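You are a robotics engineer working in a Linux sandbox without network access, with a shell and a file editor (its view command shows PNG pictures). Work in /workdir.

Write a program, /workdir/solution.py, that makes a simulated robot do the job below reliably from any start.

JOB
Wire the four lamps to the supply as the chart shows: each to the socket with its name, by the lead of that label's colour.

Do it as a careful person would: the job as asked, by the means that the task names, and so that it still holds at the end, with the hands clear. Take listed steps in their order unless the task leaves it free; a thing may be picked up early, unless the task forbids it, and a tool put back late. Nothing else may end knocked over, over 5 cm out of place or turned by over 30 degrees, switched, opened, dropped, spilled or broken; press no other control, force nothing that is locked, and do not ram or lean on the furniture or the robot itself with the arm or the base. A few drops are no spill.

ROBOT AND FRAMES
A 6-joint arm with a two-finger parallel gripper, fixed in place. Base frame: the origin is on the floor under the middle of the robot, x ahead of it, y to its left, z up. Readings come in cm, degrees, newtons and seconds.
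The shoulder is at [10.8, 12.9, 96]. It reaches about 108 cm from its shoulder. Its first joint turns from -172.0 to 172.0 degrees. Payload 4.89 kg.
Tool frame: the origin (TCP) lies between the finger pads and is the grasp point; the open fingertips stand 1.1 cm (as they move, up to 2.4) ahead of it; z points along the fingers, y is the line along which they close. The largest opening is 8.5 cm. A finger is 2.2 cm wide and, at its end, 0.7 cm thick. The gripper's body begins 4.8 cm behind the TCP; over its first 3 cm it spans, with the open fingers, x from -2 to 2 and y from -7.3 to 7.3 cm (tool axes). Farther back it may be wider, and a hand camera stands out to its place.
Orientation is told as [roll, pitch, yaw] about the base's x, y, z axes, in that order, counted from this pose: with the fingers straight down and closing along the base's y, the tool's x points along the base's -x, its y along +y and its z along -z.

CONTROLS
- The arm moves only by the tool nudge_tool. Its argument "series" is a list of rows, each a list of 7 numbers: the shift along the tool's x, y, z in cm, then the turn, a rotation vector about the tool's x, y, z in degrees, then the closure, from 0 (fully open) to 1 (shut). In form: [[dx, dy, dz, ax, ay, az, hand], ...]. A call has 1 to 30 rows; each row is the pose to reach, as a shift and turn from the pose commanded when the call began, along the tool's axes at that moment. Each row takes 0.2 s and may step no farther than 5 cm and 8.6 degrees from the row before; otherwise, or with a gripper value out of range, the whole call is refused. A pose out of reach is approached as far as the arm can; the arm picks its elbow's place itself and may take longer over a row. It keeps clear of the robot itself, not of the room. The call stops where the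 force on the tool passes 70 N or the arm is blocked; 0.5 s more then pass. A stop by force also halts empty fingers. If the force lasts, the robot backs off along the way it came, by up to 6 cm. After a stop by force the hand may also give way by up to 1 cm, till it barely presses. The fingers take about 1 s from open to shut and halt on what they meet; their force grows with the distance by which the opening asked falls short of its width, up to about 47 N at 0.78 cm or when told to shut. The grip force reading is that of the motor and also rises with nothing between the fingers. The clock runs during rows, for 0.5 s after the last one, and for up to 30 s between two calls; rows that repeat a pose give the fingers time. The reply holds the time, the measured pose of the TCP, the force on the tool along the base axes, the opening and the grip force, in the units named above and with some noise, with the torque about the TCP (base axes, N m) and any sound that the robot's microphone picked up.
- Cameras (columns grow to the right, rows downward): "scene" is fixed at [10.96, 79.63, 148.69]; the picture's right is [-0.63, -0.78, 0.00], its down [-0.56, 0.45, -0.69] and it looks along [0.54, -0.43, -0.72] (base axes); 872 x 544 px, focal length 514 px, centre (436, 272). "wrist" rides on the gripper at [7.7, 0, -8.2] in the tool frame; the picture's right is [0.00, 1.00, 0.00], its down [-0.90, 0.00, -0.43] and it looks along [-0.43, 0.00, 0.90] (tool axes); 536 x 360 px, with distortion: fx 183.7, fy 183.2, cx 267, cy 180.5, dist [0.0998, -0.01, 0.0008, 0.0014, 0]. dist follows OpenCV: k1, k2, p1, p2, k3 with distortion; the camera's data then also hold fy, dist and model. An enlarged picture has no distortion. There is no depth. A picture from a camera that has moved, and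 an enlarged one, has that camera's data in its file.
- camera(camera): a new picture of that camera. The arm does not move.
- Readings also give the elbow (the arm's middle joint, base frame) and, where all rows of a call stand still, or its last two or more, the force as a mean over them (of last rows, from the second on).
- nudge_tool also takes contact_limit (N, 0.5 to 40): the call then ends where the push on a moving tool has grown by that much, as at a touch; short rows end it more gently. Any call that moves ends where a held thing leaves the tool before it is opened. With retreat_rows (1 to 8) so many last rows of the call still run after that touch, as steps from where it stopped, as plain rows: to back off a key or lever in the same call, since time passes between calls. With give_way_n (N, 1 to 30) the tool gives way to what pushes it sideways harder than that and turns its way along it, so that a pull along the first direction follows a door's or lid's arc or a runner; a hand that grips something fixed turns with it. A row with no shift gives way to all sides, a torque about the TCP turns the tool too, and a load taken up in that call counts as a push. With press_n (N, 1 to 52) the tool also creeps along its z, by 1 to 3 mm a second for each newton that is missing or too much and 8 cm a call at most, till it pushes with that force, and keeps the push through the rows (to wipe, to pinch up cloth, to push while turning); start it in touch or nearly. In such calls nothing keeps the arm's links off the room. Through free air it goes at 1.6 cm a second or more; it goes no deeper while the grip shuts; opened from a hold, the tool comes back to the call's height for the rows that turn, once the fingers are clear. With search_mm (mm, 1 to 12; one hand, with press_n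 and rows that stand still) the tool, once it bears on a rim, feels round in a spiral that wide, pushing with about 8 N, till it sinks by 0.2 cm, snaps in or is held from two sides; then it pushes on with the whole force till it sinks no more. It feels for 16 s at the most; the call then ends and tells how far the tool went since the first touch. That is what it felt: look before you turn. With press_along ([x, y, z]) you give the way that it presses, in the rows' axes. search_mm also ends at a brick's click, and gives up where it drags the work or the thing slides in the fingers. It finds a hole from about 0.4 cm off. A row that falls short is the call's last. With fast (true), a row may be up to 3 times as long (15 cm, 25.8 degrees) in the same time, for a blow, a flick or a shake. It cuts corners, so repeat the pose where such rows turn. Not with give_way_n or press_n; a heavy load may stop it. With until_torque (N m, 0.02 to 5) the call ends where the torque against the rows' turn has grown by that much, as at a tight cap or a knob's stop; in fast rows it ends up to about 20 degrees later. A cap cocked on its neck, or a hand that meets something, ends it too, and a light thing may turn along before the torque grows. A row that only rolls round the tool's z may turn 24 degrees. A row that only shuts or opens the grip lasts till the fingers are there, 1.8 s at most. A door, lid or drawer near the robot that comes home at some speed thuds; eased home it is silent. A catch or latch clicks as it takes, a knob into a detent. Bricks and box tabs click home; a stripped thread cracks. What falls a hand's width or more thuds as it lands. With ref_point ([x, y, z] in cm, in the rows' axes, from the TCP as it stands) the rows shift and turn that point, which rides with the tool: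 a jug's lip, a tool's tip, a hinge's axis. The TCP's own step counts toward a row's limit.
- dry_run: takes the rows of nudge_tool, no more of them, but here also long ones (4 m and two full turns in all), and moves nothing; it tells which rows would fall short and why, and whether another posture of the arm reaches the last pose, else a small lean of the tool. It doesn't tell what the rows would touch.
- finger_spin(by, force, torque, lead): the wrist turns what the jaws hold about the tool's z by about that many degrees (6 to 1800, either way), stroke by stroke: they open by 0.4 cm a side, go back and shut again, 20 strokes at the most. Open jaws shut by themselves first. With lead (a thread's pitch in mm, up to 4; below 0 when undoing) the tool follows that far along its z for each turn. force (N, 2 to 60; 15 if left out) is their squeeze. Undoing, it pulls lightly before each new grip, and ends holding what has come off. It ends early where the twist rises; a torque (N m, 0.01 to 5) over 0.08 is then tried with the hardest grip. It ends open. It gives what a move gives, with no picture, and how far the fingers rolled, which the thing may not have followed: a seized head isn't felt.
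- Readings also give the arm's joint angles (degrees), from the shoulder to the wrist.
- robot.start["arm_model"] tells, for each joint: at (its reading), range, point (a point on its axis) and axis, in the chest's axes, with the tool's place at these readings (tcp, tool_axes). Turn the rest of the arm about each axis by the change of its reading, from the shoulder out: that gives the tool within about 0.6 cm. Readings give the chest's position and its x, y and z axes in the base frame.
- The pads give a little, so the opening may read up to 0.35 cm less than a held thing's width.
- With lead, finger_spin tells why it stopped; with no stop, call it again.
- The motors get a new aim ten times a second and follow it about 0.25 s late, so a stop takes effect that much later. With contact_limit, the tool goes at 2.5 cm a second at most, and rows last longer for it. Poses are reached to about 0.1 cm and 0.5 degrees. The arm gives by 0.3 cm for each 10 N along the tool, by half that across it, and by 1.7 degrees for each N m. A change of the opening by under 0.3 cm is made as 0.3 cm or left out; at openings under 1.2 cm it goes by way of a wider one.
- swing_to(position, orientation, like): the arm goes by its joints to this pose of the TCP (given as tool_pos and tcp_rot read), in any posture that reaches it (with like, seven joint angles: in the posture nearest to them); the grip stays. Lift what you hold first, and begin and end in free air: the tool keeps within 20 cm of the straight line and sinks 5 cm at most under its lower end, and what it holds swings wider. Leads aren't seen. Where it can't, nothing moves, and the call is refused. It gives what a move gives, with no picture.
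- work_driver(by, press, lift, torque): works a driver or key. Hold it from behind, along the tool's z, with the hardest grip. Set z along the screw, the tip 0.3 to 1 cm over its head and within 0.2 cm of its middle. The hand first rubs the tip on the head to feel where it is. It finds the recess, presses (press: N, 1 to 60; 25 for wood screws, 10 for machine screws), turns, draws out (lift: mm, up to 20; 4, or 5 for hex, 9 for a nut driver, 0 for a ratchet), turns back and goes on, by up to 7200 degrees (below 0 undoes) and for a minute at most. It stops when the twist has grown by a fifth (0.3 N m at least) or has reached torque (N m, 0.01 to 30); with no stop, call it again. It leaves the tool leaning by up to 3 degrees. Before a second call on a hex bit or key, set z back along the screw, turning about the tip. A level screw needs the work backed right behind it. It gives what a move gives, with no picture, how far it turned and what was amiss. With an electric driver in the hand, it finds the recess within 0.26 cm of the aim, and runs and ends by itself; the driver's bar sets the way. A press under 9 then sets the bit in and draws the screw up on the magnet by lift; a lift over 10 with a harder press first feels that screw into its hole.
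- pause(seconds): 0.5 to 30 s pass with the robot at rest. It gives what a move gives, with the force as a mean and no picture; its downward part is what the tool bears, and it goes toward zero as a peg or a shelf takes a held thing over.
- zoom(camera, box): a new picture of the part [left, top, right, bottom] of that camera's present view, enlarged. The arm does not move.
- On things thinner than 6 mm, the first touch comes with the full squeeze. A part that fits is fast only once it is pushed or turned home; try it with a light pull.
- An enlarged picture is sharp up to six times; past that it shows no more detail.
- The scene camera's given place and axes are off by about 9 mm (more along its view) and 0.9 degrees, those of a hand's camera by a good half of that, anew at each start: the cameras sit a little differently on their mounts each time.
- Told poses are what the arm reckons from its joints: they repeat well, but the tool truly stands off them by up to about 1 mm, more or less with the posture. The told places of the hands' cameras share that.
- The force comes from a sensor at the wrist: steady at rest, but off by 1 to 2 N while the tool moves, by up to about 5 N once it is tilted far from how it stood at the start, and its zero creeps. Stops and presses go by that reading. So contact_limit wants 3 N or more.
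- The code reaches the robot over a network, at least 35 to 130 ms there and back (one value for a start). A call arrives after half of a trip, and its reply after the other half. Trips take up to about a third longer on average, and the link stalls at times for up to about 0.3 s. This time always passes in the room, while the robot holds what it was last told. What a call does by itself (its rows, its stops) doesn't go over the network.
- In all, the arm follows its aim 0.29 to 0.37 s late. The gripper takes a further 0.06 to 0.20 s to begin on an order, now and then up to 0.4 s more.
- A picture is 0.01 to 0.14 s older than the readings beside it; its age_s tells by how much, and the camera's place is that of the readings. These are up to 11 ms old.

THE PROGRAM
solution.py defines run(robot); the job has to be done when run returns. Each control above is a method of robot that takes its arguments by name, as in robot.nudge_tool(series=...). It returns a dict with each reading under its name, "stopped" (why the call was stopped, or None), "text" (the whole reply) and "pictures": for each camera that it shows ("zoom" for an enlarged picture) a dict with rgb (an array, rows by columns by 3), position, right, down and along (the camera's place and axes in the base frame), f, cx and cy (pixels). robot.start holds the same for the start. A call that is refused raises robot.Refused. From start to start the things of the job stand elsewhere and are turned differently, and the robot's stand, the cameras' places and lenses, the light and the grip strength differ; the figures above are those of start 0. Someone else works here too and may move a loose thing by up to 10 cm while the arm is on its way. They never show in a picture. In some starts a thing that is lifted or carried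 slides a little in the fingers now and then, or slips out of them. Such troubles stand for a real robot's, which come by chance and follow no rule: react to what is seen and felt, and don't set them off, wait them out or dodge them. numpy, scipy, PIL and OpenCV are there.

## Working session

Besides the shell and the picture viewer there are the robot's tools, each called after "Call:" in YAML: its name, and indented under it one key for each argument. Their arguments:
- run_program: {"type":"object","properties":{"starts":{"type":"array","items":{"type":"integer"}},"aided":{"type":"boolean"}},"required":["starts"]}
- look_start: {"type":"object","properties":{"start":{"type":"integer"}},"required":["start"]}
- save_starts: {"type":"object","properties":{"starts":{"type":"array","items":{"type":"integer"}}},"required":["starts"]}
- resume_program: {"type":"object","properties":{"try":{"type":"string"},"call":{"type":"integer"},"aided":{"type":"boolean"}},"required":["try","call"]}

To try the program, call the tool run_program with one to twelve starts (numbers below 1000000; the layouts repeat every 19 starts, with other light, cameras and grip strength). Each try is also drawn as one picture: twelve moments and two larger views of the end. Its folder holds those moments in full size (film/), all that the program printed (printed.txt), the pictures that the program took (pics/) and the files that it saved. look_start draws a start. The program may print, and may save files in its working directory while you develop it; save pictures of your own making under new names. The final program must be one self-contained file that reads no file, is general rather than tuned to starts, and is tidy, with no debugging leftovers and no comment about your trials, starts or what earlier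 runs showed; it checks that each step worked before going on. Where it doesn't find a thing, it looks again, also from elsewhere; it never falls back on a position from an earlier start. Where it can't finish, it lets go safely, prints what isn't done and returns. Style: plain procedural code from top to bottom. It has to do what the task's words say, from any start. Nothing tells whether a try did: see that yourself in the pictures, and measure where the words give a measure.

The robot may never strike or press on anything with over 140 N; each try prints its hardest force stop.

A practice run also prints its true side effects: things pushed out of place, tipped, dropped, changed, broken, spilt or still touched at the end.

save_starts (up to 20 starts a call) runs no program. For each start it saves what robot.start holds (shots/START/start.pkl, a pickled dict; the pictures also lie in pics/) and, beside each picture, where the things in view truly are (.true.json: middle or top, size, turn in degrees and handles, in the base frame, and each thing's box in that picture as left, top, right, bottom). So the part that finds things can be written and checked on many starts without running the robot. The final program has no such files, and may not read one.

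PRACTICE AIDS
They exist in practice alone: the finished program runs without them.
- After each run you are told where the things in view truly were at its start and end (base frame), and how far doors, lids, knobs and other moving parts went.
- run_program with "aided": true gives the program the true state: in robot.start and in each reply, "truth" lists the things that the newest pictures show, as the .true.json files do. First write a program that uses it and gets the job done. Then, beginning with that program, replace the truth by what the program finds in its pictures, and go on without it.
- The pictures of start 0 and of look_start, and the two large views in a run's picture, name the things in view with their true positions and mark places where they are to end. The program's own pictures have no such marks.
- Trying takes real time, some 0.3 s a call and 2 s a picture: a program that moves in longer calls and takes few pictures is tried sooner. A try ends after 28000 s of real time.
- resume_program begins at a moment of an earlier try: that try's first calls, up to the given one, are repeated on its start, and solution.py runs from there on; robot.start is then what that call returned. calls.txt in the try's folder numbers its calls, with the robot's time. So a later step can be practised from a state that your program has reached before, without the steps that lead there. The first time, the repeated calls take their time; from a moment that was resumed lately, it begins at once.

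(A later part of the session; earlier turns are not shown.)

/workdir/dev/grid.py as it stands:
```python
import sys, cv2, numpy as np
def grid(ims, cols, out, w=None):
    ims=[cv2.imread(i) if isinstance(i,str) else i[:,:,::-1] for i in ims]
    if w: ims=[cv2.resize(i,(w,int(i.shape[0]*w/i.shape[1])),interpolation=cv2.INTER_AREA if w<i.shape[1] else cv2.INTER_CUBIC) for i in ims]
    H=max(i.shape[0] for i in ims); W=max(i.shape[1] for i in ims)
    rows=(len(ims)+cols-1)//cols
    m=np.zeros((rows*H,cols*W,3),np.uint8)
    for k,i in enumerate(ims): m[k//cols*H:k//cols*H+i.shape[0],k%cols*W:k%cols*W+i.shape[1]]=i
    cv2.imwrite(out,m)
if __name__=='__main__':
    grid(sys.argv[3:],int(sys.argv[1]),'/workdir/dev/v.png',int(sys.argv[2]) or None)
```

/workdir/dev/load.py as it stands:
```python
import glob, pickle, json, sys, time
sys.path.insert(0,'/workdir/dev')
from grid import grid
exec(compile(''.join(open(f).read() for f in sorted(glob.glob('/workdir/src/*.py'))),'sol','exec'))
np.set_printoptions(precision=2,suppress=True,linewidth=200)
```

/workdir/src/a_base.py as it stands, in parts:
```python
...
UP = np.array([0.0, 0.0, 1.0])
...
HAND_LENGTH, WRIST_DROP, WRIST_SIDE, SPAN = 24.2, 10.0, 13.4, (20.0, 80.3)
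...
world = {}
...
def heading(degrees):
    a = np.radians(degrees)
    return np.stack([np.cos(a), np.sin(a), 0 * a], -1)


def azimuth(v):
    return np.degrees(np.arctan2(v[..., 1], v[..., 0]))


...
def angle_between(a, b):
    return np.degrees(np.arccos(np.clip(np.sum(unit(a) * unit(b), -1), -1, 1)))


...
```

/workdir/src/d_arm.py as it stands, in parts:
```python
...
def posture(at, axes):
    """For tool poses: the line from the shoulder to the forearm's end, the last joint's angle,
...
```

```bash
cd /workdir && cat dev/e11.py && python3 - <<'EOF'
exec(open('/workdir/dev/load.py').read())
d=pickle.load(open('runs/019_start2/dry.pkl','rb'))
print(type(d), len(d)); print(d[0] if isinstance(d,list) else list(d)[:5])
EOF
ls runs | tail -20; nproc
```

```text
def wire_up(robot):
    rng = np.random.default_rng(1)
    travel(robot, (on_board(0, -2, 30), tool_axes(facing_robot(), 0)))
    out = []
    for k in range(260):
        u, v, h = rng.uniform(-30, 30), rng.uniform(-22, -2), rng.uniform(3, 36)
        head, slant = facing_robot() + rng.uniform(-50, 50), rng.uniform(-65, -15)
        pose = on_board(u, v, h), tool_axes(head, slant)
        here = tool()
        row = np.r_[(pose[0] - here[0]) @ here[1], Rotation.from_matrix(here[1].T @ pose[1]).as_rotvec(degrees=True), 0]
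        r = robot.dry_run(series=[[float(x) for x in row]])
        if k < 12: print({a: b for a, b in r.items() if a not in robot.start or a == 'text'})
        out.append((pose, r['text'], (u, v, h, head - facing_robot(), slant)))
    _pk.dump((out, _state()), open('dry.pkl', 'wb'))
def run(robot):
    _run(robot)
<class 'tuple'> 2
[[((array([41.95, 33.77, 81.84]), array([[-0.  , -1.  ,  0.  ],
       [-0.65,  0.  ,  0.76],
       [-0.76,  0.  , -0.65]])), 'every row is in reach', (0.7092974820154012, -2.9907260734812944, 7.757267219747913, np.float64(44.864944713724384), -49.40842739947573)), ((array([36.46, 35.78, 90.59]), array([[-0.29, -0.77,  0.58],
       [-0.34,  0.64,  0.69],
       [-0.9 , -0.  , -0.44]])), 'every row is in reach', (-4.600413061645462, -5.445948123591165, 16.50357150018232, np.float64(4.9593687673059605), -63.62204433784658)), ((array([46.4 , 17.69, 87.96]), array([[-0.18, -0.96,  0.21],
       [-0.62,  0.28,  0.73],
       [-0.76,  0.  , -0.64]])), 'every row is in reach', (15.210786520488398, -11.237133735614435, 13.881146644470041, np.float64(28.842870342840428), -49.84025853541775)), ((array([27.95, 24.68, 90.39]), array([[-0.59, -0.27,  0.76],
       [-0.16,  0.96,  0.21],
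       [-0.79, -0.  , -0.62]])), "would fall short: row 1 (row 1: the arm would meet the robot's body; short by 4.8 cm and 12.0 degrees; another posture of the arm reaches the last pose)", (-2.790126631160909, -19.319166055056705, 16.302728552755262, np.float64(-29.654475932385054), -51.884332977907526)), ((array([42.63, 14.18, 93.09]), array([[ 0.05, -1.  , -0.02],
       [-0.96, -0.06,  0.29],
       [-0.29,  0.  , -0.96]])), 'every row is in reach', (15.021880357803155, -16.391824840279202, 19.011302156243957, np.float64(48.07371998012387), -16.91714031681066)), ((array([45.22, 18.96, 86.22]), array([[-0.94, -0.19,  0.28],
       [-0.19,  0.98,  0.05],
       [-0.28,  0.  , -0.96]])), 'every row is in reach', (13.48739644641202, -11.175462889051316, 12.137409733497236, np.float64(-33.934799122487306), -16.50372933919337)), ((array([30.35, 21.77, 97.66]), array([[-0.24, -0.96,  0.17],
       [-0.79,  0.3 ,  0.54],
       [-0.56, -0.  , -0.83]])), 'every row is in reach', (0.964115132872724, -19.682687750584595, 23.575161932737515, np.float64(27.668311434229793), -34.34983494734797)), ((array([46.32,  3.7 , 94.53]), array([[-0.36, -0.66,  0.67],
       [-0.31,  0.75,  0.58],
       [-0.88,  0.  , -0.47]])), 'every row is in reach', (25.03786228745416, -21.20814246671594, 20.443445687580713, np.float64(-4.0664117114596365), -61.88252104250622)), ((array([46.07, 26.9 , 96.65]), array([[-0.86, -0.36,  0.36],
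       [-0.33,  0.93,  0.14],
       [-0.39,  0.  , -0.92]])), 'every row is in reach', (8.4796901483625, -4.947343230386863, 22.567053597441372, np.float64(-23.990255226277668), -23.00592394842956)), ((array([ 35.65,  27.65, 101.93]), array([[-0.9 , -0.17,  0.4 ],
       [-0.16,  0.99,  0.07],
       [-0.41,  0.  , -0.91]])), 'every row is in reach', (0.5697528912905625, -11.78222231066934, 27.84999685417187, np.float64(-35.207796421504355), -24.01866404403615)), ((array([46.93, 24.2 , 83.41]), array([[-0.14, -0.97,  0.21],
       [-0.55,  0.25,  0.8 ],
       [-0.82,  0.  , -0.57]])), 'every row is in reach', (10.997214360195429, -6.2580611689039785, 9.323336547664463, np.float64(30.236416113453004), -55.433803697139986)), ((array([ 22.32,  50.65, 105.51]), array([[-0.09, -0.99,  0.08],
       [-0.74,  0.13,  0.66],
       [-0.66,  0.  , -0.75]])), 'every row is in reach', (-25.106842958189237, -4.895460514258595, 31.42235537386306, np.float64(37.653709641658054), -41.40451403206049)), ((array([18.53, 30.48, 98.39]), array([[-0.36, -0.92,  0.15],
       [-0.85,  0.39,  0.36],
       [-0.39,  0.  , -0.92]])), "would fall short: row 1 (row 1: the arm would meet the robot's body; short by 7.3 cm and 9.0 degrees; no clear posture reaches the last pose from here; it does with the tool turned by [5.0, 13.0, 6.0] degrees about the base axes)", (-13.557096683176905, -21.858163427936674, 24.308789553973277, np.float64(21.9909383508693), -23.22153917498629)), ((array([21.8 , 33.1 , 98.18]), array([[-0.24, -0.97,  0.07],
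       [-0.93,  0.25,  0.28],
       [-0.29,  0.  , -0.96]])), "would fall short: row 1 (row 1: the arm would meet the robot's body; short by 3.5 cm and 6.0 degrees; no clear posture reaches the last pose from here; it does with the tool turned by [-15.0, 4.0, 0.0] degrees about the base axes)", (-13.08733035812747, -17.69563665674053, 24.097935542197398, np.float64(30.505483314500964), -16.816456357751456)), ((array([ 19.99,  42.45, 106.61]), array([[-0.65, -0.61,  0.46],
       [-0.49,  0.79,  0.35],
       [-0.58,  0.  , -0.81]])), "would fall short: row 1 (row 1: the arm would meet the robot's body; short by 7.4 cm and 11.0 degrees; no clear posture reaches the last pose from here; it does with the tool turned by [-10.0, -7.0, -9.0] degrees about the base axes)", (-20.968510174729353, -12.35575223601327, 32.525623452473724, np.float64(-7.728309305456264), -35.524896895797596)), ((array([ 17.33,  50.49, 107.41]), array([[-0.2 , -0.98,  0.07],
       [-0.91,  0.21,  0.35],
       [-0.35,  0.  , -0.94]])), 'every row is in reach', (-28.530559350398207, -8.530802256941222, 33.32992444791614, np.float64(32.6825329556721), -20.72398666450266)), ((array([ 38.31,  17.5 , 102.44]), array([[-0.88, -0.28,  0.38],
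       [-0.26,  0.96,  0.11],
       [-0.4 ,  0.  , -0.92]])), 'every row is in reach', (9.621322831231403, -17.088954655136448, 28.361060963576392, np.float64(-28.83252573924895), -23.43625826677694)), ((array([21.1 , 51.03, 82.51]), array([[-0.55, -0.54,  0.64],
       [-0.35,  0.84,  0.41],
       [-0.76,  0.  , -0.65]])), 'every row is in reach', (-26.236924645753906, -5.490243732128885, 8.428739793645342, np.float64(-12.48530035033582), -49.163091672151786)), ((array([38.68, 15.24, 90.16]), array([[-0.62,  0.08,  0.78],
       [ 0.05,  1.  , -0.06],
       [-0.79,  0.  , -0.62]])), "would fall short: row 1 (row 1: the arm would meet the robot's body; short by 4.1 cm and 12.0 degrees; another posture of the arm reaches the last pose)", (11.480222116664478, -18.42856243651256, 16.076453353160552, np.float64(-49.41754048920191), -51.875264362494924)), ((array([26.18, 25.65, 97.98]), array([[-0.73, -0.55,  0.4 ],
       [-0.48,  0.84,  0.26],
       [-0.48, -0.  , -0.88]])), 'every row is in reach', (-4.728671146262684, -19.88157526585351, 23.894278219206406, np.float64(-11.957573011346767), -28.735303096188055)), ((array([ 40.66,  20.4 , 105.7 ]), array([[-0.48, -0.85,  0.22],
       [-0.77,  0.53,  0.35],
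       [-0.41, -0.  , -0.91]])), 'every row is in reach', (9.23196066410366, -13.375465024451877, 31.621576686192572, np.float64(13.213511750016707), -24.48628239468505)), ((array([28.98, 35.21, 83.56]), array([[ 0.05, -1.  , -0.07],
       [-0.6 , -0.08,  0.79],
       [-0.8 , -0.  , -0.6 ]])), 'every row is in reach', (-9.49231656359322, -11.126614206630887, 9.477797208786862, np.float64(49.61411901186278), -52.839226784683646)), ((array([18.73, 32.15, 85.59]), array([[-0.28, -0.95,  0.16],
       [-0.82,  0.32,  0.48],
       [-0.5 ,  0.  , -0.87]])), "would fall short: row 1 (row 1: the arm would meet the robot's body; short by 3.1 cm and 4.0 degrees; another posture of the arm reaches the last pose)", (-14.587951966373836, -20.53619855218068, 11.507502926892307, np.float64(26.312853254405326), -30.105321465845932)), ((array([17.56, 41.87, 90.97]), array([[-0.35, -0.88,  0.32],
       [-0.65,  0.48,  0.59],
       [-0.67,  0.  , -0.74]])), 'every row is in reach', (-22.279607260969833, -14.475229971438115, 16.890406022376276, np.float64(16.498424636196077), -42.203551847812555)), ((array([ 43.56,  29.04, 101.06]), array([[-0.63, -0.52,  0.58],
       [-0.39,  0.85,  0.35],
       [-0.68,  0.  , -0.74]])), 'every row is in reach', (5.191099609531882, -5.206307927821154, 26.973629140308226, np.float64(-13.4992736491441), -42.58018453277579)), ((array([23.96, 27.97, 83.79]), array([[-0.6 , -0.4 ,  0.7 ],
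       [-0.26,  0.92,  0.3 ],
       [-0.76, -0.  , -0.65]])), "would fall short: row 1 (row 1: the arm would meet the robot's body; short by 7.6 cm and 15.0 degrees; another posture of the arm reaches the last pose)", (-7.938025818599602, -19.805306719866067, 9.706970954884088, np.float64(-21.6193511055869), -49.293305219884886)), ((array([ 28.23,  36.9 , 109.15]), array([[-0.27, -0.95,  0.13],
       [-0.86,  0.3 ,  0.41],
       [-0.43,  0.  , -0.9 ]])), 'every row is in reach', (-11.21712847080374, -10.46600567494096, 35.06576919545191, np.float64(27.466413492373192), -25.44330259135974)), ((array([ 47.48,  18.28, 107.37]), array([[-0.34, -0.9 ,  0.28],
       [-0.69,  0.44,  0.58],
       [-0.64, -0.  , -0.77]])), 'every row is in reach', (15.556110032374797, -10.060245389524871, 33.28384448664012, np.float64(18.9630155447081), -39.98217846315645)), ((array([16.96, 45.64, 84.11]), array([[-0.76, -0.15,  0.63],
       [-0.11,  0.99,  0.09],
       [-0.64,  0.  , -0.77]])), 'every row is in reach', (-25.374971489967674, -12.231015458289523, 10.023422846231032, np.float64(-36.73037024532127), -39.69675387353135)), ((array([ 44.31,  12.91, 102.45]), array([[-0.36, -0.74,  0.57],
       [-0.4 ,  0.67,  0.62],
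       [-0.84, -0.  , -0.54]])), 'every row is in reach', (17.105117555817543, -16.09987114388961, 28.369468077002495, np.float64(2.56295231622542), -57.54759883146437)), ((array([53.46,  6.8 , 86.83]), array([[-0.09, -0.98,  0.15],
       [-0.51,  0.18,  0.84],
       [-0.86, -0.  , -0.52]])), 'every row is in reach', (27.898064638784142, -13.96727552222965, 12.74273043686896, np.float64(34.69983706337297), -58.776983374226006)), ((array([40.61, 13.58, 90.04]), array([[-0.87, -0.31,  0.37],
       [-0.29,  0.95,  0.12],
       [-0.39,  0.  , -0.92]])), 'every row is in reach', (14.015427664422205, -18.243505148690634, 15.95222860841522, np.float64(-26.810012153786147), -22.93860036538065)), ((array([37.12, 39.27, 97.72]), array([[-0.34, -0.9 ,  0.27],
       [-0.7 ,  0.43,  0.57],
       [-0.63, -0.  , -0.78]])), 'every row is in reach', (-6.595526883608297, -2.506143742354215, 23.63362898569852, np.float64(19.362283470291516), -38.923743893379125)), ((array([ 25.5 ,  34.51, 108.13]), array([[-0.93, -0.26,  0.26],
       [-0.25,  0.96,  0.07],
       [-0.27,  0.  , -0.96]])), "would fall short: row 1 (row 1: the arm would meet the robot's body; short by 3.2 cm and 6.0 degrees; no clear posture reaches the last pose from here; it does with the tool turned by [-14.0, -4.0, -4.0] degrees about the base axes)", (-11.46190805546453, -14.088871578951426, 34.05082819284276, np.float64(-29.879679927533545), -15.589054938989385)), ((array([44.09, 14.97, 98.25]), array([[-0.58, -0.55,  0.6 ],
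       [-0.38,  0.84,  0.39],
       [-0.72,  0.  , -0.7 ]])), 'every row is in reach', (15.49835172022911, -14.804261470147795, 24.16994845368491, np.float64(-11.90184607069125), -45.925353368004)), ((array([28.43, 20.89, 93.37]), array([[ 0.02, -1.  , -0.03],
       [-0.63, -0.04,  0.77],
       [-0.77, -0.  , -0.63]])), 'every row is in reach', (0.22817701167177518, -21.66554356729246, 19.287861478132076, np.float64(47.1598413446888), -50.726738560721074)), ((array([44.83, 16.57, 83.99]), array([[-0.03, -1.  ,  0.07],
       [-0.43,  0.08,  0.9 ],
       [-0.9 ,  0.  , -0.44]])), 'every row is in reach', (14.893077544596729, -13.1442221985901, 9.90627440638692, np.float64(40.50025708181295), -64.15863576598935)), ((array([33.79, 43.29, 85.73]), array([[-0.14, -0.98,  0.1 ],
       [-0.81,  0.17,  0.56],
       [-0.57,  0.  , -0.82]])), 'every row is in reach', (-11.78946440402936, -2.019482353521248, 11.650844274269653, np.float64(34.9044521859272), -34.715842567214786)), ((array([49.93, 16.78, 89.05]), array([[-0.14, -0.95,  0.29],
       [-0.42,  0.32,  0.85],
       [-0.9 ,  0.  , -0.44]])), 'every row is in reach', (18.36214245162742, -9.393644891130435, 14.968996282908996, np.float64(26.078878458348257), -63.675772554801384)), ((array([31.02, 28.33, 92.83]), array([[-0.58, -0.14,  0.8 ],
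       [-0.08,  0.99,  0.11],
       [-0.81,  0.  , -0.59]])), 'every row is in reach', (-3.191222895932885, -14.56290860259788, 18.74344218603253, np.float64(-37.23793135039304), -53.87465670268638)), ((array([ 36.14,  23.68, 103.21]), array([[-0.52, -0.83,  0.21],
       [-0.77,  0.56,  0.31],
       [-0.37,  0.  , -0.93]])), 'every row is in reach', (3.723095405982562, -14.244617686880922, 29.124654784481237, np.float64(10.513658927751436), -21.936665760650293)), ((array([46.4 , 19.49, 86.57]), array([[-0.17, -0.96,  0.23],
       [-0.58,  0.29,  0.76],
       [-0.79,  0.  , -0.61]])), 'every row is in reach', (13.941650239536273, -9.9635310448287, 12.491314872467857, np.float64(28.276046792616853), -52.43662109144591)), ((array([23.58, 52.44, 94.9 ]), array([[-0.24, -0.95,  0.19],
       [-0.75,  0.3 ,  0.59],
       [-0.62,  0.  , -0.78]])), 'every row is in reach', (-25.487333291135734, -2.742708431135444, 20.820369768183483, np.float64(27.389429754981137), -38.53885961848199)), ((array([33.25, 16.56, 83.25]), array([[-0.37, -0.89,  0.27],
       [-0.71,  0.46,  0.53],
       [-0.59,  0.  , -0.8 ]])), "would fall short: row 1 (row 1: the arm would meet the robot's body; short by 5.5 cm and 8.0 degrees; another posture of the arm reaches the last pose)", (6.69478382230929, -21.322154989669876, 9.164191418675681, np.float64(17.468939543477745), -36.47177010237509)), ((array([26.96, 48.76, 82.18]), array([[-0.37, -0.72,  0.59],
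       [-0.38,  0.69,  0.61],
       [-0.85,  0.  , -0.53]])), 'every row is in reach', (-20.48669796079724, -2.959414625476306, 8.093669874064343, np.float64(1.0303249738685452), -57.79985624903712)), ((array([41.17, 15.52, 81.51]), array([[-0.56,  0.01,  0.83],
       [ 0.  ,  1.  , -0.  ],
       [-0.83, -0.  , -0.56]])), "would fall short: row 1 (row 1: the arm would meet the robot's body; short by 5.7 cm and 14.0 degrees; another posture of the arm reaches the last pose)", (13.04230356637408, -16.473739718096944, 7.426421179018848, np.float64(-45.40128193294842), -56.258223105118816)), ((array([22.52, 41.47, 91.97]), array([[ 0.01, -1.  , -0.  ],
       [-0.95, -0.01,  0.3 ],
       [-0.3 ,  0.  , -0.95]])), 'every row is in reach', (-18.492076996586015, -11.260558408564147, 17.884283243655908, np.float64(45.729436725353736), -17.292433156667876)), ((array([ 50.11,  17.76, 104.97]), array([[-0.01, -1.  ,  0.02],
< truncated lines 115-470 >
...ld meet the robot's body; short by 6.2 cm and 14.0 degrees; no clear posture reaches the last pose from here; it does with the tool turned by [-3.0, 12.0, 9.0] degrees about the base axes)", (-11.89900470225352, -16.718334464929004, 14.098805587266238, np.float64(-1.485810486111916), -54.98996782647002)), ((array([ 30.48,  43.34, 107.82]), array([[-0.72, -0.18,  0.67],
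       [-0.14,  0.98,  0.13],
       [-0.68,  0.  , -0.73]])), 'every row is in reach', (-14.17660847812389, -4.315268632318382, 33.733553918696515, np.float64(-34.462011738756104), -42.93243867869902)), ((array([36.32, 35.94, 98.88]), array([[-0.73, -0.59,  0.35],
       [-0.53,  0.81,  0.25],
       [-0.43,  0.  , -0.9 ]])), 'every row is in reach', (-4.809215487491155, -5.434217680932349, 24.793660325183215, np.float64(-9.19583243602338), -25.565210351452848)), ((array([ 35.45,  19.32, 103.24]), array([[-0.7 , -0.66,  0.26],
       [-0.62,  0.75,  0.23],
       [-0.35,  0.  , -0.94]])), 'every row is in reach', (6.309059330011685, -17.8127780750732, 29.156729149758757, np.float64(-3.4362483517711553), -20.65247498870162)), ((array([ 37.18,  15.95, 102.05]), array([[-0.47, -0.8 ,  0.37],
       [-0.63,  0.6 ,  0.49],
       [-0.61,  0.  , -0.79]])), 'every row is in reach', (9.913721417101627, -18.977077857635802, 27.970297985865614, np.float64(8.120575285561358), -37.92102709297839)), ((array([33.98, 33.6 , 79.17]), array([[-0.67, -0.71,  0.22],
       [-0.68,  0.7 ,  0.22],
       [-0.31,  0.  , -0.95]])), 'every row is in reach', (-4.815746714450903, -8.742195104753199, 5.088563011434045, np.float64(0.3833562477084058), -18.22466405923825)), ((array([17.42, 35.25, 90.63]), array([[-0.47, -0.73,  0.49],
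       [-0.51,  0.68,  0.53],
       [-0.72,  0.  , -0.69]])), "would fall short: row 1 (row 1: the arm would meet the robot's body; short by 3.8 cm and 6.0 degrees; no clear posture reaches the last pose from here; it does with the tool turned by [-7.0, -8.0, -11.0] degrees about the base axes)", (-17.707971766946446, -19.259732122187657, 16.54717136912651, np.float64(1.9510441944381967), -46.17370827126682)), ((array([ 36.87,  31.05, 103.24]), array([[-0.7 , -0.  ,  0.72],
       [-0.  ,  1.  ,  0.  ],
       [-0.72,  0.  , -0.7 ]])), 'every row is in reach', (-0.963538226053128, -8.506637453823004, 29.161692762260692, np.float64(-44.840851311524176), -45.914389295828016)), ((array([ 33.39,  16.06, 108.41]), array([[-0.39, -0.86,  0.33],
       [-0.65,  0.51,  0.56],
       [-0.65,  0.  , -0.76]])), 'every row is in reach', (7.153854960596924, -21.58168679066346, 34.32347083158031, np.float64(14.082097666225422), -40.749816281942515)), ((array([27.91, 25.09, 79.27]), array([[-0.43, -0.89,  0.15],
       [-0.84,  0.45,  0.29],
       [-0.32, -0.  , -0.95]])), "would fall short: row 1 (row 1: the arm would meet the robot's body; short by 1.6 cm and 1.0 degrees; no clear posture reaches the last pose from here; it does with the tool turned by [-14.0, -4.0, -3.0] degrees about the base axes)", (-3.1011418860485627, -19.054846361203325, 5.186415101815665, np.float64(18.09667073821352), -18.800693025548796)), ((array([40.76,  8.73, 78.37]), array([[-0.56, -0.72,  0.41],
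       [-0.58,  0.69,  0.43],
       [-0.59,  0.  , -0.81]])), "would fall short: row 1 (row 1: the arm would meet the robot's body; short by 6.6 cm and 7.0 degrees; another posture of the arm reaches the last pose)", (17.542110112679403, -21.57091330156898, 4.285959904154896, np.float64(1.2658498090854664), -36.3367937192556)), ((array([ 44.92,  28.71, 106.71]), array([[ 0.05, -1.  , -0.05],
       [-0.66, -0.07,  0.75],
       [-0.75,  0.  , -0.66]])), 'every row is in reach', (6.3807842321304165, -4.47950349112045, 32.62957100821394, np.float64(48.92944308928156), -48.318185925819066)), ((array([ 40.72,  36.22, 100.19]), array([[-0.94, -0.01,  0.33],
       [-0.01,  1.  ,  0.  ],
       [-0.33, -0.  , -0.94]])), 'every row is in reach', (-1.8873675356710429, -2.127413741232644, 26.11197224034771, np.float64(-44.25650849773251), -19.522420363081267)), ((array([35.72, 18.61, 88.56]), array([[-0.51, -0.8 ,  0.32],
       [-0.67,  0.6 ,  0.43],
       [-0.54, -0.  , -0.84]])), "would fall short: row 1 (row 1: the arm would meet the robot's body; short by 0.7 cm and 1.0 degrees; no clear posture reaches the last pose from here; it does with the tool turned by [-8.0, -10.0, -8.0] degrees about the base axes)", (7.000364201376783, -18.125754964649495, 14.475058805909116, np.float64(7.765929210861245), -32.36167779424086)), ((array([34.75, 35.14, 94.67]), array([[ 0.04, -1.  , -0.02],
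       [-0.92, -0.04,  0.38],
       [-0.38,  0.  , -0.93]])), 'every row is in reach', (-5.356291477117498, -7.112818081076087, 20.583275348921624, np.float64(47.47578061892132), -22.325196847530634)), ((array([ 14.62,  37.09, 105.25]), array([[-0.54, -0.83,  0.16],
       [-0.79,  0.56,  0.23],
       [-0.28,  0.  , -0.96]])), "would fall short: row 1 (row 1: the arm would meet the robot's body; short by 11.0 cm and 7.0 degrees; no clear posture reaches the last pose from here; it does with the tool turned by [-29.0, -5.0, -6.0] degrees about the base axes)", (-20.99420740229185, -19.93824617175739, 31.166476570077947, np.float64(10.773067245772836), -16.188821676978606)), ((array([27.83, 26.07, 78.3 ]), array([[-0.15, -0.95,  0.27],
       [-0.46,  0.31,  0.83],
       [-0.87,  0.  , -0.49]])), "would fall short: row 1 (row 1: the arm would meet the robot's body; short by 11.3 cm and 24.0 degrees; no clear posture reaches the last pose from here; it does with the tool turned by [-14.0, 5.0, 0.0] degrees about the base axes)", (-3.849913232242855, -18.41403253346667, 4.220615430384028, np.float64(26.85847217103081), -60.82410353165366)), ((array([ 42.1 ,  22.7 , 101.49]), array([[-0.01, -1.  ,  0.01],
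       [-0.6 ,  0.01,  0.8 ],
       [-0.8 ,  0.  , -0.6 ]])), 'every row is in reach', (8.634189160978849, -10.729128663252407, 27.405754573263657, np.float64(44.3891263002008), -53.17392548079167)), ((array([37.9 , 32.19, 83.76]), array([[-0.53, -0.07,  0.85],
       [-0.04,  1.  ,  0.06],
       [-0.85,  0.  , -0.53]])), 'every row is in reach', (-1.0437544382430026, -6.968758625410803, 9.6778195635288, np.float64(-40.79883765071759), -58.098850669656414)), ((array([57.52, 13.71, 83.7 ]), array([[-0.84,  0.06,  0.55],
       [ 0.05,  1.  , -0.03],
       [-0.55,  0.  , -0.84]])), 'every row is in reach', (25.901279146686953, -6.211495939695986, 9.613558074711765, np.float64(-48.41102701640111), -33.10904941635134)), ((array([23.68, 31.58, 83.67]), array([[-0.5 , -0.67,  0.55],
       [-0.45,  0.74,  0.5 ],
       [-0.74, -0.  , -0.67]])), "would fall short: row 1 (row 1: the arm would meet the robot's body; short by 6.9 cm and 12.0 degrees; another posture of the arm reaches the last pose)", (-10.685587194553896, -17.440907725349078, 9.585336030695665, np.float64(-2.777463641959031), -47.887427300481015)), ((array([ 54.73,  10.18, 106.79]), array([[-0.04, -1.  ,  0.01],
       [-0.94,  0.04,  0.34],
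       [-0.34,  0.  , -0.94]])), 'every row is in reach', (26.413037513368216, -10.68225045210127, 32.70416277503004, np.float64(42.463866526456556), -19.993375497257496)), ((array([36.2 , 29.14, 94.71]), array([[-0.95,  0.05,  0.3 ],
       [ 0.05,  1.  , -0.02],
       [-0.3 ,  0.  , -0.95]])), 'every row is in reach', (-0.09927056827600467, -10.334208706161876, 20.630543756882055, np.float64(-47.97365192626714), -17.679497115497178)), ((array([21.02, 43.43, 99.61]), array([[-0.22, -0.96,  0.17],
       [-0.76,  0.28,  0.59],
       [-0.61,  0.  , -0.79]])), 'every row is in reach', (-20.93457881383197, -10.930881788283731, 25.527379274031652, np.float64(28.630611316208572), -37.88884101945773)), ((array([45.62, 26.63, 98.32]), array([[-0.44, -0.88,  0.18],
       [-0.82,  0.47,  0.33],
       [-0.38,  0.  , -0.93]])), 'every row is in reach', (8.346652741808384, -5.457812810014669, 24.23643577636731, np.float64(16.68418155384967), -22.297397197477814)), ((array([17.22, 46.23, 77.96]), array([[-0.44, -0.18,  0.88],
       [-0.08,  0.98,  0.16],
       [-0.9 ,  0.  , -0.45]])), 'every row is in reach', (-25.59529998506804, -11.62957898381684, 3.8762167841209823, np.float64(-34.861382865687034), -63.57467928915201)), ((array([48.25,  9.97, 94.28]), array([[-0.24, -0.96,  0.14],
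       [-0.83,  0.28,  0.49],
       [-0.51, -0.  , -0.86]])), 'every row is in reach', (21.974489791073267, -15.405235639945218, 20.19732984242877, np.float64(28.725793798909052), -30.55515876251075)), ((array([ 53.06,   9.69, 100.26]), array([[-0.07, -0.99,  0.12],
       [-0.5 ,  0.14,  0.85],
       [-0.86,  0.  , -0.51]])), 'every row is in reach', (25.578873629736464, -12.203926225540169, 26.180447896135004, np.float64(36.775466889100414), -59.640148848072585)), ((array([27.99, 23.33, 95.46]), array([[-0.82, -0.45,  0.35],
       [-0.41,  0.9 ,  0.17],
       [-0.39,  0.  , -0.92]])), 'every row is in reach', (-1.8086904675166977, -20.24011483191, 21.379823950430378, np.float64(-18.664665356635282), -22.975086342400886)), ((array([ 28.99,  24.46, 105.9 ]), array([[-0.35, -0.61,  0.71],
       [-0.27,  0.79,  0.55],
       [-0.9 ,  0.  , -0.44]])), "would fall short: row 1 (row 1: the arm would meet the robot's body; short by 2.1 cm and 8.0 degrees; no clear posture reaches the last pose from here; it does with the tool turned by [-10.0, 6.0, -10.0] degrees about the base axes)", (-1.897147829829489, -18.742093986245198, 31.821511459852143, np.float64(-7.413450331144418), -64.0144378906277)), ((array([23.61, 36.04, 77.95]), array([[-0.63, -0.16,  0.76],
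       [-0.1 ,  0.99,  0.12],
       [-0.77, -0.  , -0.64]])), 'every row is in reach', (-13.878668484779421, -14.33801156379997, 3.866062584249136, np.float64(-35.988846480846775), -50.17455656063115)), ((array([27.31, 33.89, 86.9 ]), array([[-0.66, -0.46,  0.59],
       [-0.34,  0.89,  0.3 ],
       [-0.67,  0.  , -0.74]])), 'every row is in reach', (-9.745002290495307, -13.248410711567029, 12.821387875427039, np.float64(-17.93317587305961), -41.89606125876723)), ((array([ 32.32,  37.7 , 102.86]), array([[-0.55,  0.05,  0.84],
       [ 0.03,  1.  , -0.05],
       [-0.84,  0.  , -0.55]])), 'every row is in reach', (-8.884035221382746, -7.004281044667177, 28.775336892221333, np.float64(-48.23340361529432), -56.895389404358966)), ((array([16.09, 42.68, 88.84]), array([[-0.3 , -0.94,  0.16],
       [-0.83,  0.34,  0.45],
       [-0.48,  0.  , -0.88]])), 'every row is in reach', (-23.890851366427523, -14.942625986828508, 14.756598261139278, np.float64(24.929309544600258), -28.52399371628365)), ((array([53.92, 14.29, 96.74]), array([[ 0.07, -1.  , -0.04],
       [-0.84, -0.08,  0.54],
       [-0.54,  0.  , -0.84]])), 'every row is in reach', (22.944883953683544, -8.340039593820613, 22.652626629929546, np.float64(49.43332014900896), -32.901664246564906)), ((array([27.64, 29.81, 78.26]), array([[-0.01, -1.  ,  0.  ],
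       [-0.89,  0.01,  0.46],
       [-0.46, -0.  , -0.89]])), 'every row is in reach', (-6.631694507600983, -15.904657098901204, 4.179794084406187, np.float64(44.41383821019346), -27.368019830728258))], {'reply': {'stopped': None, 'text': "t: 24.7\ntool_pos: [42.18, 34.96, 104.1]\ntcp_rot: [0.3, -0.2, 45.3]\ncontact_force: [-0.2, 0.3, -0.2]\nwrist_torque: [-0.03, -0.01, -0.01]\ngrip_width: 8.53\ngripper_force: 0.1\njoint angles: [28.4, 0.8, 0.0, 104.3, 105.2, 89.6, -16.9]\nelbow: [6.19, 0.9, 138.51]\njoints allow a turn about the tool's z of: [190.0, -150.0]\nchest position: [0.0, 0.0, 96.01]\nchest axes: [[1.0, 0.0, 0.0], [0.0, 1.0, 0.0], [0.0, 0.0, 1.0]]", 't': 24.7, 'tool_pos': [42.18, 34.96, 104.1], 'tcp_rot': [0.3, -0.2, 45.3], 'contact_force': [-0.2, 0.3, -0.2], 'wrist_torque': [-0.03, -0.01, -0.01], 'grip_width': 8.53, 'gripper_force': 0.1, 'joint angles': [28.4, 0.8, 0.0, 104.3, 105.2, 89.6, -16.9], 'elbow': [6.19, 0.9, 138.51], "joints allow a turn about the tool's z of": [190.0, -150.0], 'chest position': [0.0, 0.0, 96.01], 'chest axes': [[1.0, 0.0, 0.0], [0.0, 1.0, 0.0], [0.0, 0.0, 1.0]], 'truth': [{'name': 'blue test lead', 'centre': [26.5, 83.2, 74.3], 'corners': [[32.3, 89.6, 74.2], [28.6, 91.7, 74.2], [19.6, 74.9, 74.7], [23.9, 72.7, 74.7]], 'top_z': 74.7}, {'name': 'blue plug', 'centre': [18.7, 73.0, 74.7], 'size': [1.8, 1.4, 4.6], 'yaw': -26.0, 'tilt': 90, 'foot_top_z': [74.0, 75.4]}, {'name': 'blue plug', 'centre': [23.0, 70.9, 74.7], 'size': [1.8, 1.4, 4.6], 'yaw': -26.0, 'tilt': 90, 'foot_top_z': [74.0, 75.4]}, {'name': 'red test lead', 'centre': [43.8, 65.6, 74.3], 'corners': [[50.6, 70.6, 74.2], [47.1, 73.7, 74.2], [35.4, 59.6, 74.7], [38.4, 55.9, 74.7]], 'top_z': 74.7}, {'name': 'red plug', 'centre': [33.7, 58.3, 74.7], 'size': [1.8, 1.4, 4.6], 'yaw':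 -51.0, 'tilt': 90, 'foot_top_z': [74.0, 75.4]}, {'name': 'red plug', 'centre': [36.8, 54.6, 74.7], 'size': [1.8, 1.4, 4.6], 'yaw': -51.0, 'tilt': 90, 'foot_top_z': [74.0, 75.4]}, {'name': 'green test lead', 'centre': [61.1, 28.2, 74.3], 'corners': [[67.6, 34.6, 74.2], [51.4, 21.8, 74.7], [56.1, 20.6, 74.7], [69.4, 32.1, 74.2]], 'top_z': 74.7}, {'name': 'green plug', 'centre': [50.9, 19.8, 74.7], 'size': [1.8, 1.4, 4.6], 'yaw': -15.0, 'tilt': 90, 'foot_top_z': [74.0, 75.4]}, {'name': 'green plug', 'centre': [55.5, 18.5, 74.7], 'size': [1.8, 1.4, 4.6], 'yaw': -15.0, 'tilt': 90, 'foot_top_z': [74.0, 75.4]}, {'name': 'yellow test lead', 'centre': [82.4, 25.9, 74.3], 'corners': [[85.7, 33.6, 74.2], [81.3, 34.6, 74.2], [78.5, 15.9, 74.7], [83.2, 15.2, 74.7]], 'top_z': 74.7}, {'name': 'yellow plug', 'centre': [78.2, 13.8, 74.7], 'size': [1.8, 1.4, 4.6], 'yaw': -9.0, 'tilt': 90, 'foot_top_z': [74.0, 75.4]}, {'name': 'yellow plug', 'centre': [82.9, 13.1, 74.7], 'size': [1.8, 1.4, 4.6], 'yaw': -9.0, 'tilt': 90, 'foot_top_z': [74.0, 75.4]}]}, 'offset': array([ 0.05, -0.  , -0.01]), 'mount': array([ 0.17,  0.59, -0.34,  0.03,  0.25,  0.24]), 'opening': 8.5, 'heard': '', 'popped': False, 'seated': set(), 'lens': {'at': array([ 15.14,  39.57, 109.79]), 'axes': array([[ 0.  ,  0.9 ,  0.43],
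       [ 1.  ,  0.  , -0.  ],
       [-0.  ,  0.43, -0.9 ]]), 'f': array([183.7, 183.2]), 'c': array([267. , 180.5]), 'dist': array([ 0.1 , -0.01,  0.  ,  0.  ,  0.  ])}, 'shoulder': array([ 6.01,  0.  , 96.01]), 'strips': {'lamp': {'order': ('yellow', 'green', 'red', 'blue'), 'middle': array([50.42, 43.27, 77.42]), 'yaw': np.float64(-44.90610904135289)}, 'supply': {'order': ('red', 'yellow', 'blue', 'green'), 'middle': array([41.3 , 34.13, 78.28]), 'yaw': np.float64(-44.911134051450254)}}, 'board': array([[ 0.71,  0.71,  0.  ],
       [-0.71,  0.71,  0.  ],
       [ 0.  ,  0.  ,  1.  ]]), 'bench': np.float64(74.082862302263), 'origin': array([43.56, 36.39, 74.08])}]
008_start0
010_start0
011_start0
011_start19
012_start1
013_start2
013_start3
013_start4
013_start5
014_start2
015_start3
016_start5
017_start5
018_start0
018_start2
018_start4
018_start6
018_start7
018_start8
019_start2
2
```

```bash
cd /workdir && cat dev/draw.py dev/holes2.py dev/aimtab.py dev/grid.py; python3 - <<'EOF'
import pickle,numpy as np
np.set_printoptions(precision=1,suppress=True)
L=pickle.load(open('dev/layouts.pkl','rb'))
for k,s in L.items(): print(k, s['supply']['middle'], round(s['supply']['yaw'],1), s['lamp']['middle'], s['supply']['order'], s['lamp']['order'])
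EOF
```

```text
def draw(view,colour,plug,k=2,reach=0.08):
    im=cv2.resize(view['rgb'],None,fx=k,fy=k,interpolation=cv2.INTER_CUBIC)
    marks,scale=plug_marks(view,colour,plug,reach)
    for part,(local,n,px,seen) in marks.items():
        for p,q,s in zip(project(view,placed(plug,local)),px,seen):
            cv2.circle(im,tuple(((p+.5)*k-.5).round().astype(int)),2,(255,0,255),-1)
            if s: cv2.circle(im,tuple(((q+.5)*k-.5).round().astype(int)),1,(0,255,255),-1)
    return im
def tell(plug):
    n=plug[1][:,2]; return f"{plug[0].round(2)} az {azimuth(n):.1f} down {-np.degrees(np.arcsin(n[2])):.1f} roll {np.degrees(np.arctan2(abs(plug[1][2,0]),abs(plug[1][2,1]))):.1f}"
_IDX={}
def revive(run,a):
    if isinstance(a,dict) and 'id' in a and 'axes' in a:
        if run not in _IDX: _IDX[run]=[(f,json.load(open(f))) for f in sorted(glob.glob(f"{run}/pics/*_zoom.json"))]
        at=compose(a['tool'],(EYE,EYE_AXES))[0] if 'tool' in a else a['at']
        f=min(_IDX[run],key=lambda e:np.linalg.norm(at-e[1]['position'])+abs(e[1]['f']-a['f'][0])+abs(e[1]['cx']-a['c'][0])+abs(e[1]['cy']-a['c'][1]))[0][:-4]+'png'
        return {**a,'rgb':cv2.imread(f)[:,:,::-1].copy(),'maps':{}}
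    if isinstance(a,(list,tuple)): return type(a)(revive(run,b) for b in a)
    return a
def case(f):
    a,st=pickle.load(open(f,'rb')); world.clear(); world.update(st)
    return revive(f.rsplit('/',1)[0],a)
def _uv(p): return ((p - world['origin']) @ world['board']).round(2)
def _plug(p):
    n = p[1][:, 2] @ world['board']
    return f"{_uv(p[0])} head {(azimuth(n) + 270) % 360 - 180:.0f} down {-np.degrees(np.arcsin(n[2])):.0f} roll {np.degrees(np.arctan2(abs(p[1][2, 0]), abs(p[1][2, 1]))):.0f}"
def _held(h):
    n = h[1][:, 2]; a = np.degrees(np.arctan2(n[2], n[0]))
    gap = BODY[2] - max((np.array([s * PAD, 0, TIP]) - h[0]) @ n for s in (1, -1))
    return f"{h[0].round(3)} a {a:.1f} yaw {np.degrees(np.arcsin(n[1])):.1f} gap {gap:.2f}"
def label(im,t): cv2.putText(im,str(t),(6,30),0,1,(255,255,0),2); return im

def draw_held(view,colour,held,k=2):
    im=cv2.resize(view['rgb'],None,fx=k,fy=k,interpolation=cv2.INTER_CUBIC)
    plug=compose(view['tool'],held); scale=view["f"][0] / np.linalg.norm(plug[0] - view["at"]); out={}
    E=held_edges(held,colour)
    for name,(local,n,px) in held_marks(view,colour,held,E,0.06).items():
        r=E[name][2]*scale; pr=project(view,placed(plug,local))
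        out[name]=round(float(np.median(np.sum((px-pr)*n,-1))),3) if len(local) else None
        for p,q in zip(pr+n*scale*r,px+n*scale*r):
            cv2.circle(im,tuple(((p+.5)*k-.5).round().astype(int)),3,(255,0,255),-1)
            cv2.circle(im,tuple(((q+.5)*k-.5).round().astype(int)),1,(0,255,255),-1)
    return im,out
exec(open('/workdir/dev/load.py').read()); exec(open('dev/draw.py').read())
ims=[]
for spec in sys.argv[1:]:
    run,n=spec.split(':'); f=f'runs/{run}/d{int(n):04d}_socket_seen.pkl'
    v,name,col=case(f)
    h0=case(f.replace('socket_seen','pose_in_hand'))[2]; h,b=pose_in_hand(v,col,h0)
    m=socket_seen(v,name,col); im,o=draw_held(v,col,h,1); print(spec,(m-socket_of(name,col))@world['board'],_held(h),round(b,1),{k:x for k,x in o.items() if isinstance(k,str)})
    plug=compose(v['tool'],h)
    k=2.6; c=(project(v,m)+project(v,placed(plug,PLUG_TIP)))/2
    M=np.array([[k,0,320-k*c[0]],[0,k,150-k*c[1]]]); im=cv2.warpAffine(v['rgb'],M,(640,300),flags=cv2.INTER_CUBIC)
    im=(255*(im/255.)**0.6).astype(np.uint8)
    pts=list(project(v,m+0.04*UP+rectangle(*HOLE)[0]@world['board'].T))
    E=held_edges(h,col); sc=v["f"][0] / np.linalg.norm(plug[0] - v["at"])
    for nm,(local,nn,px) in held_marks(v,col,h,E,0.06).items(): pts+=list(project(v,placed(plug,local))+nn*sc*sc*E[nm][2])
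    for p in pts: cv2.circle(im,tuple((M@np.r_[p,1]).round().astype(int)),1,(255,0,255),-1)
    ims.append(label(im,spec[4:]))
grid(ims[:12],3,'dev/v.png',640)
exec(open('/workdir/dev/load.py').read()); exec(open('dev/draw.py').read())
import re
def vec(s): return np.array([float(x) for x in re.findall(r'-?\d+\.?\d*(?:e-?\d+)?',s)])
rows=[]
for run in sys.argv[1:]:
    L=open(f'runs/{run}/printed.txt').read().splitlines()
    for i,l in enumerate(L):
        if ' socket_seen ->' not in l: continue
        n=int(l[1:5]); f=f'runs/{run}/d{n:04d}_socket_seen.pkl'
        v,name,col=case(f); h0=case(f.replace('socket_seen','pose_in_hand'))[2]; h,b=pose_in_hand(v,col,h0)
        m=socket_seen(v,name,col)
        try:
            j=next(k for k in range(i,len(L)) if 'line_up ->' in L[k]); p=next(k for k in range(j,len(L)) if 'press ->' in L[k])
        except StopIteration: continue
        at_aim=_uv(v['tool'][0]); at_up=vec(re.search(r'at (\[.*?\])',L[j+1])[1]); at_end=vec(re.search(r'at (\[.*?\])',L[p-1])[1])
        err=vec(re.search(r'err (\[.*?\])',L[j])[1]); old=vec(l.split('->')[1].split(']')[0])
        ta=next(L[k] for k in range(i,len(L)) if 'take_aim ->' in L[k]); tipold=vec(re.search(r'tip (\[.*?\])',ta)[1])
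        plug=compose(v['tool'],h); edge=placed(plug,held_edges(h,col)['tip'][0].mean(0)+ROUND[1]*UP)
        sunk=socket_of(name,col)[2]-placed(plug,PLUG_TIP)[2]; sight=edge-v['at']
        newtip=placed(plug,PLUG_TIP)+sight*sunk/sight[2]
        dtip=(newtip-placed(v['tool'],tipold))@world['board']
        touchF=vec(re.search(r'F (\[.*?\])',[L[k] for k in range(i-4,i) if ' step ' in L[k]][-1])[1])[2]-vec(re.search(r'F (\[.*?\])',[L[k] for k in range(i-8,i) if ' step [0. 0. 0.]' in L[k]][-1])[1])[2]
        rows.append(dict(run=run,n=n,name=name,col=col,a=np.degrees(np.arctan2(h[1][2,2],h[1][0,2])),el=np.degrees(np.arcsin(-unit(sight)[2])),sunk=sunk,hole=None if m is None else (m-socket_of(name,col))@world['board'],old=old,err=err,dtip=dtip,ok='True' in L[p],proud=float(L[p].split()[-1]),F=touchF,move=at_end-at_up,cam=unit(-sight*[1,1,0])@world['board'],tool=v['tool'],side=None,reset=any('bring_over' in L[k] for k in range(max(i-12,0),i))))
k=0
for r in rows:
    k=0 if r['reset'] else k+1
    r['k']=k
pickle.dump(rows,open('/tmp/aim.pkl','wb'))
for r in rows: print(r['run'][4:],r['n'],r['name'],r['col'],'k',r['k'],f"a {r['a']:.0f} el {r['el']:.0f} F {r['F']:.1f} sunk {r['sunk']:.2f}",'hole',r['hole'] if r['hole'] is None else r['hole'][:2],'old',r['old'][:2],'dtip',r['dtip'][:2],'err',r['err'][:2],r['ok'],r['proud'],'move',r['move'][:2])
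import sys, cv2, numpy as np
def grid(ims, cols, out, w=None):
    ims=[cv2.imread(i) if isinstance(i,str) else i[:,:,::-1] for i in ims]
    if w: ims=[cv2.resize(i,(w,int(i.shape[0]*w/i.shape[1])),interpolation=cv2.INTER_AREA if w<i.shape[1] else cv2.INTER_CUBIC) for i in ims]
    H=max(i.shape[0] for i in ims); W=max(i.shape[1] for i in ims)
    rows=(len(ims)+cols-1)//cols
    m=np.zeros((rows*H,cols*W,3),np.uint8)
    for k,i in enumerate(ims): m[k//cols*H:k//cols*H+i.shape[0],k%cols*W:k%cols*W+i.shape[1]]=i
    cv2.imwrite(out,m)
if __name__=='__main__':
    grid(sys.argv[3:],int(sys.argv[1]),'/workdir/dev/v.png',int(sys.argv[2]) or None)
0 [55.8 27.3 78.2] -45.1 [64.9 36.1 77.4] ('red', 'yellow', 'blue', 'green') ('yellow', 'green', 'red', 'blue')
1 [47.  41.2 78.2] -45.2 [56.1 50.4 77.4] ('red', 'yellow', 'blue', 'green') ('yellow', 'green', 'red', 'blue')
3 [55.  33.9 78.2] -44.5 [63.9 43.2 77.4] ('red', 'yellow', 'blue', 'green') ('yellow', 'green', 'red', 'blue')
5 [54.9 43.  78.2] -44.4 [63.8 53.3 77.4] ('red', 'yellow', 'blue', 'green') ('yellow', 'green', 'red', 'blue')
6 [46.4 51.4 78.2] -44.7 [55.3 60.5 77.4] ('red', 'yellow', 'blue', 'green') ('yellow', 'green', 'red', 'blue')
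7 [50.  28.2 78.2] -46.0 [59.1 37.1 77.4] ('red', 'yellow', 'blue', 'green') ('yellow', 'green', 'red', 'blue')
8 [46.4 48.  78.2] -45.7 [55.6 57.1 77.4] ('red', 'yellow', 'blue', 'green') ('yellow', 'green', 'red', 'blue')
9 [51.4 37.8 78.2] -44.8 [60.6 46.9 77.4] ('red', 'yellow', 'blue', 'green') ('yellow', 'green', 'red', 'blue')
10 [51.1 37.4 78.2] -45.9 [60.2 46.4 77.4] ('red', 'yellow', 'blue', 'green') ('yellow', 'green', 'red', 'blue')
11 [54.4 27.6 78.2] -46.2 [63.7 36.7 77.4] ('red', 'yellow', 'blue', 'green') ('yellow', 'green', 'red', 'blue')
14 [52.1 43.8 78.2] -45.1 [61.2 52.8 77.4] ('red', 'yellow', 'blue', 'green') ('yellow', 'green', 'red', 'blue')
16 [54.9 36.4 78.2] -44.7 [64.2 46.1 77.4] ('red', 'yellow', 'blue', 'green') ('yellow', 'green', 'red', 'blue')
17 [46.6 28.  78.2] -45.1 [55.7 36.9 77.4] ('red', 'yellow', 'blue', 'green') ('yellow', 'green', 'red', 'blue')
18 [52.4 46.  78.2] -45.1 [61.7 55.3 77.4] ('red', 'yellow', 'blue', 'green') ('yellow', 'green', 'red', 'blue')
21 [46.3 31.1 78.2] -44.6 [55.3 41.3 77.4] ('red', 'yellow', 'blue', 'green') ('yellow', 'green', 'red', 'blue')
22 [57.7 31.  78.2] -45.2 [66.9 40.  77.4] ('red', 'yellow', 'blue', 'green') ('yellow', 'green', 'red', 'blue')
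23 [41.8 41.9 78.2] -45.2 [51.  51.  77.4] ('red', 'yellow', 'blue', 'green') ('yellow', 'green', 'red', 'blue')
24 [50.2 44.3 78.2] -44.8 [59.3 53.5 77.4] ('red', 'yellow', 'blue', 'green') ('yellow', 'green', 'red', 'blue')
25 [49.4 49.1 78.2] -44.5 [58.6 58.4 77.4] ('red', 'yellow', 'blue', 'green') ('yellow', 'green', 'red', 'blue')
26 [48.2 25.6 78.2] -45.1 [57.3 34.6 77.4] ('red', 'yellow', 'blue', 'green') ('yellow', 'green', 'red', 'blue')
27 [44.8 46.1 78.2] -44.7 [53.9 55.  77.4] ('red', 'yellow', 'blue', 'green') ('yellow', 'green', 'red', 'blue')
29 [51.1 39.  78.2] -45.6 [60.5 48.1 77.4] ('red', 'yellow', 'blue', 'green') ('yellow', 'green', 'red', 'blue')
30 [55.4 27.3 78.2] -45.3 [64.6 36.3 77.4] ('red', 'yellow', 'blue', 'green') ('yellow', 'green', 'red', 'blue')
31 [53.2 45.4 78.2] -43.4 [62.  54.7 77.4] ('red', 'yellow', 'blue', 'green') ('yellow', 'green', 'red', 'blue')
33 [51.5 45.7 78.2] -44.7 [60.6 55.1 77.4] ('red', 'yellow', 'blue', 'green') ('yellow', 'green', 'red', 'blue')
34 [59.1 30.8 78.2] -44.8 [68.5 40.1 77.4] ('red', 'yellow', 'blue', 'green') ('yellow', 'green', 'red', 'blue')
35 [53.1 36.1 78.2] -44.5 [62.3 45.5 77.4] ('red', 'yellow', 'blue', 'green') ('yellow', 'green', 'red', 'blue')
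36 [44.4 30.8 78.2] -44.4 [53.5 40.5 77.4] ('red', 'yellow', 'blue', 'green') ('yellow', 'green', 'red', 'blue')
```

```bash
cd /workdir && cp -r src dev/src_bak2 && python3 - <<'EOF'
exec(open('/workdir/dev/load.py').read())
out,st=pickle.load(open('runs/019_start2/dry.pkl','rb')); world.update(st)
rows=[]
for pose,text,par in out:
    at,axes=pose
    arm,roll,bend=posture(at,axes)
    wrist=at-HAND_LENGTH*axes[:,2]-world['shoulder']
    lean=np.arcsin(min(WRIST_SIDE/np.linalg.norm(wrist[:2]),1)); fw=heading(azimuth(wrist)-np.degrees(lean)); side=np.cross(UP,fw)
    r=arm@fw; z=arm[2]
    least=max(16.3,np.sqrt(max(39.2**2-(41.9-z)**2,0))-7.4)
    rows.append((r-least,r,z,angle_between(axes[:,2],side),'every' in text, 'body' in text))
R=np.array(rows,float)
ok=R[:,4]>0
print('ok min margin',np.sort(R[ok,0])[:10]); 
print('bad max margin'); print(R[~ok][np.argsort(-R[~ok,0])][:14])
print('ok angle range',np.sort(R[ok,3])[[0,1,2,-3,-2,-1]])
EOF
```

```text
ok min margin [-26.28 -25.14 -20.85 -20.41 -19.08 -18.97 -18.35 -18.17 -16.32 -16.05]
bad max margin
[[ 20.76  37.06  -7.93 150.15   0.     1.  ]
 [ 12.25  34.07  15.77 148.79   0.     1.  ]
 [  0.62  16.92 -15.95 112.35   0.     1.  ]
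 [ -1.62  22.91  19.16 127.44   0.     1.  ]
 [ -1.83  20.82  16.72 122.47   0.     1.  ]
 [ -2.03  23.55  20.72 131.39   0.     1.  ]
 [ -2.03  14.27  -6.76  81.96   0.     1.  ]
 [ -2.96  13.34  -0.59  40.97   0.     1.  ]
 [ -3.25  13.05   4.49  70.31   0.     1.  ]
 [ -3.34  12.96  -3.1   74.36   0.     1.  ]
 [ -3.58  12.72   0.22  70.84   0.     1.  ]
 [ -4.    12.3    4.02  75.74   0.     1.  ]
 [ -4.44  11.86  -0.79  81.84   0.     1.  ]
 [ -4.66  11.64   9.   108.69   0.     1.  ]]
ok angle range [ 27.47  28.38  28.48 141.48 144.59 150.01]
```

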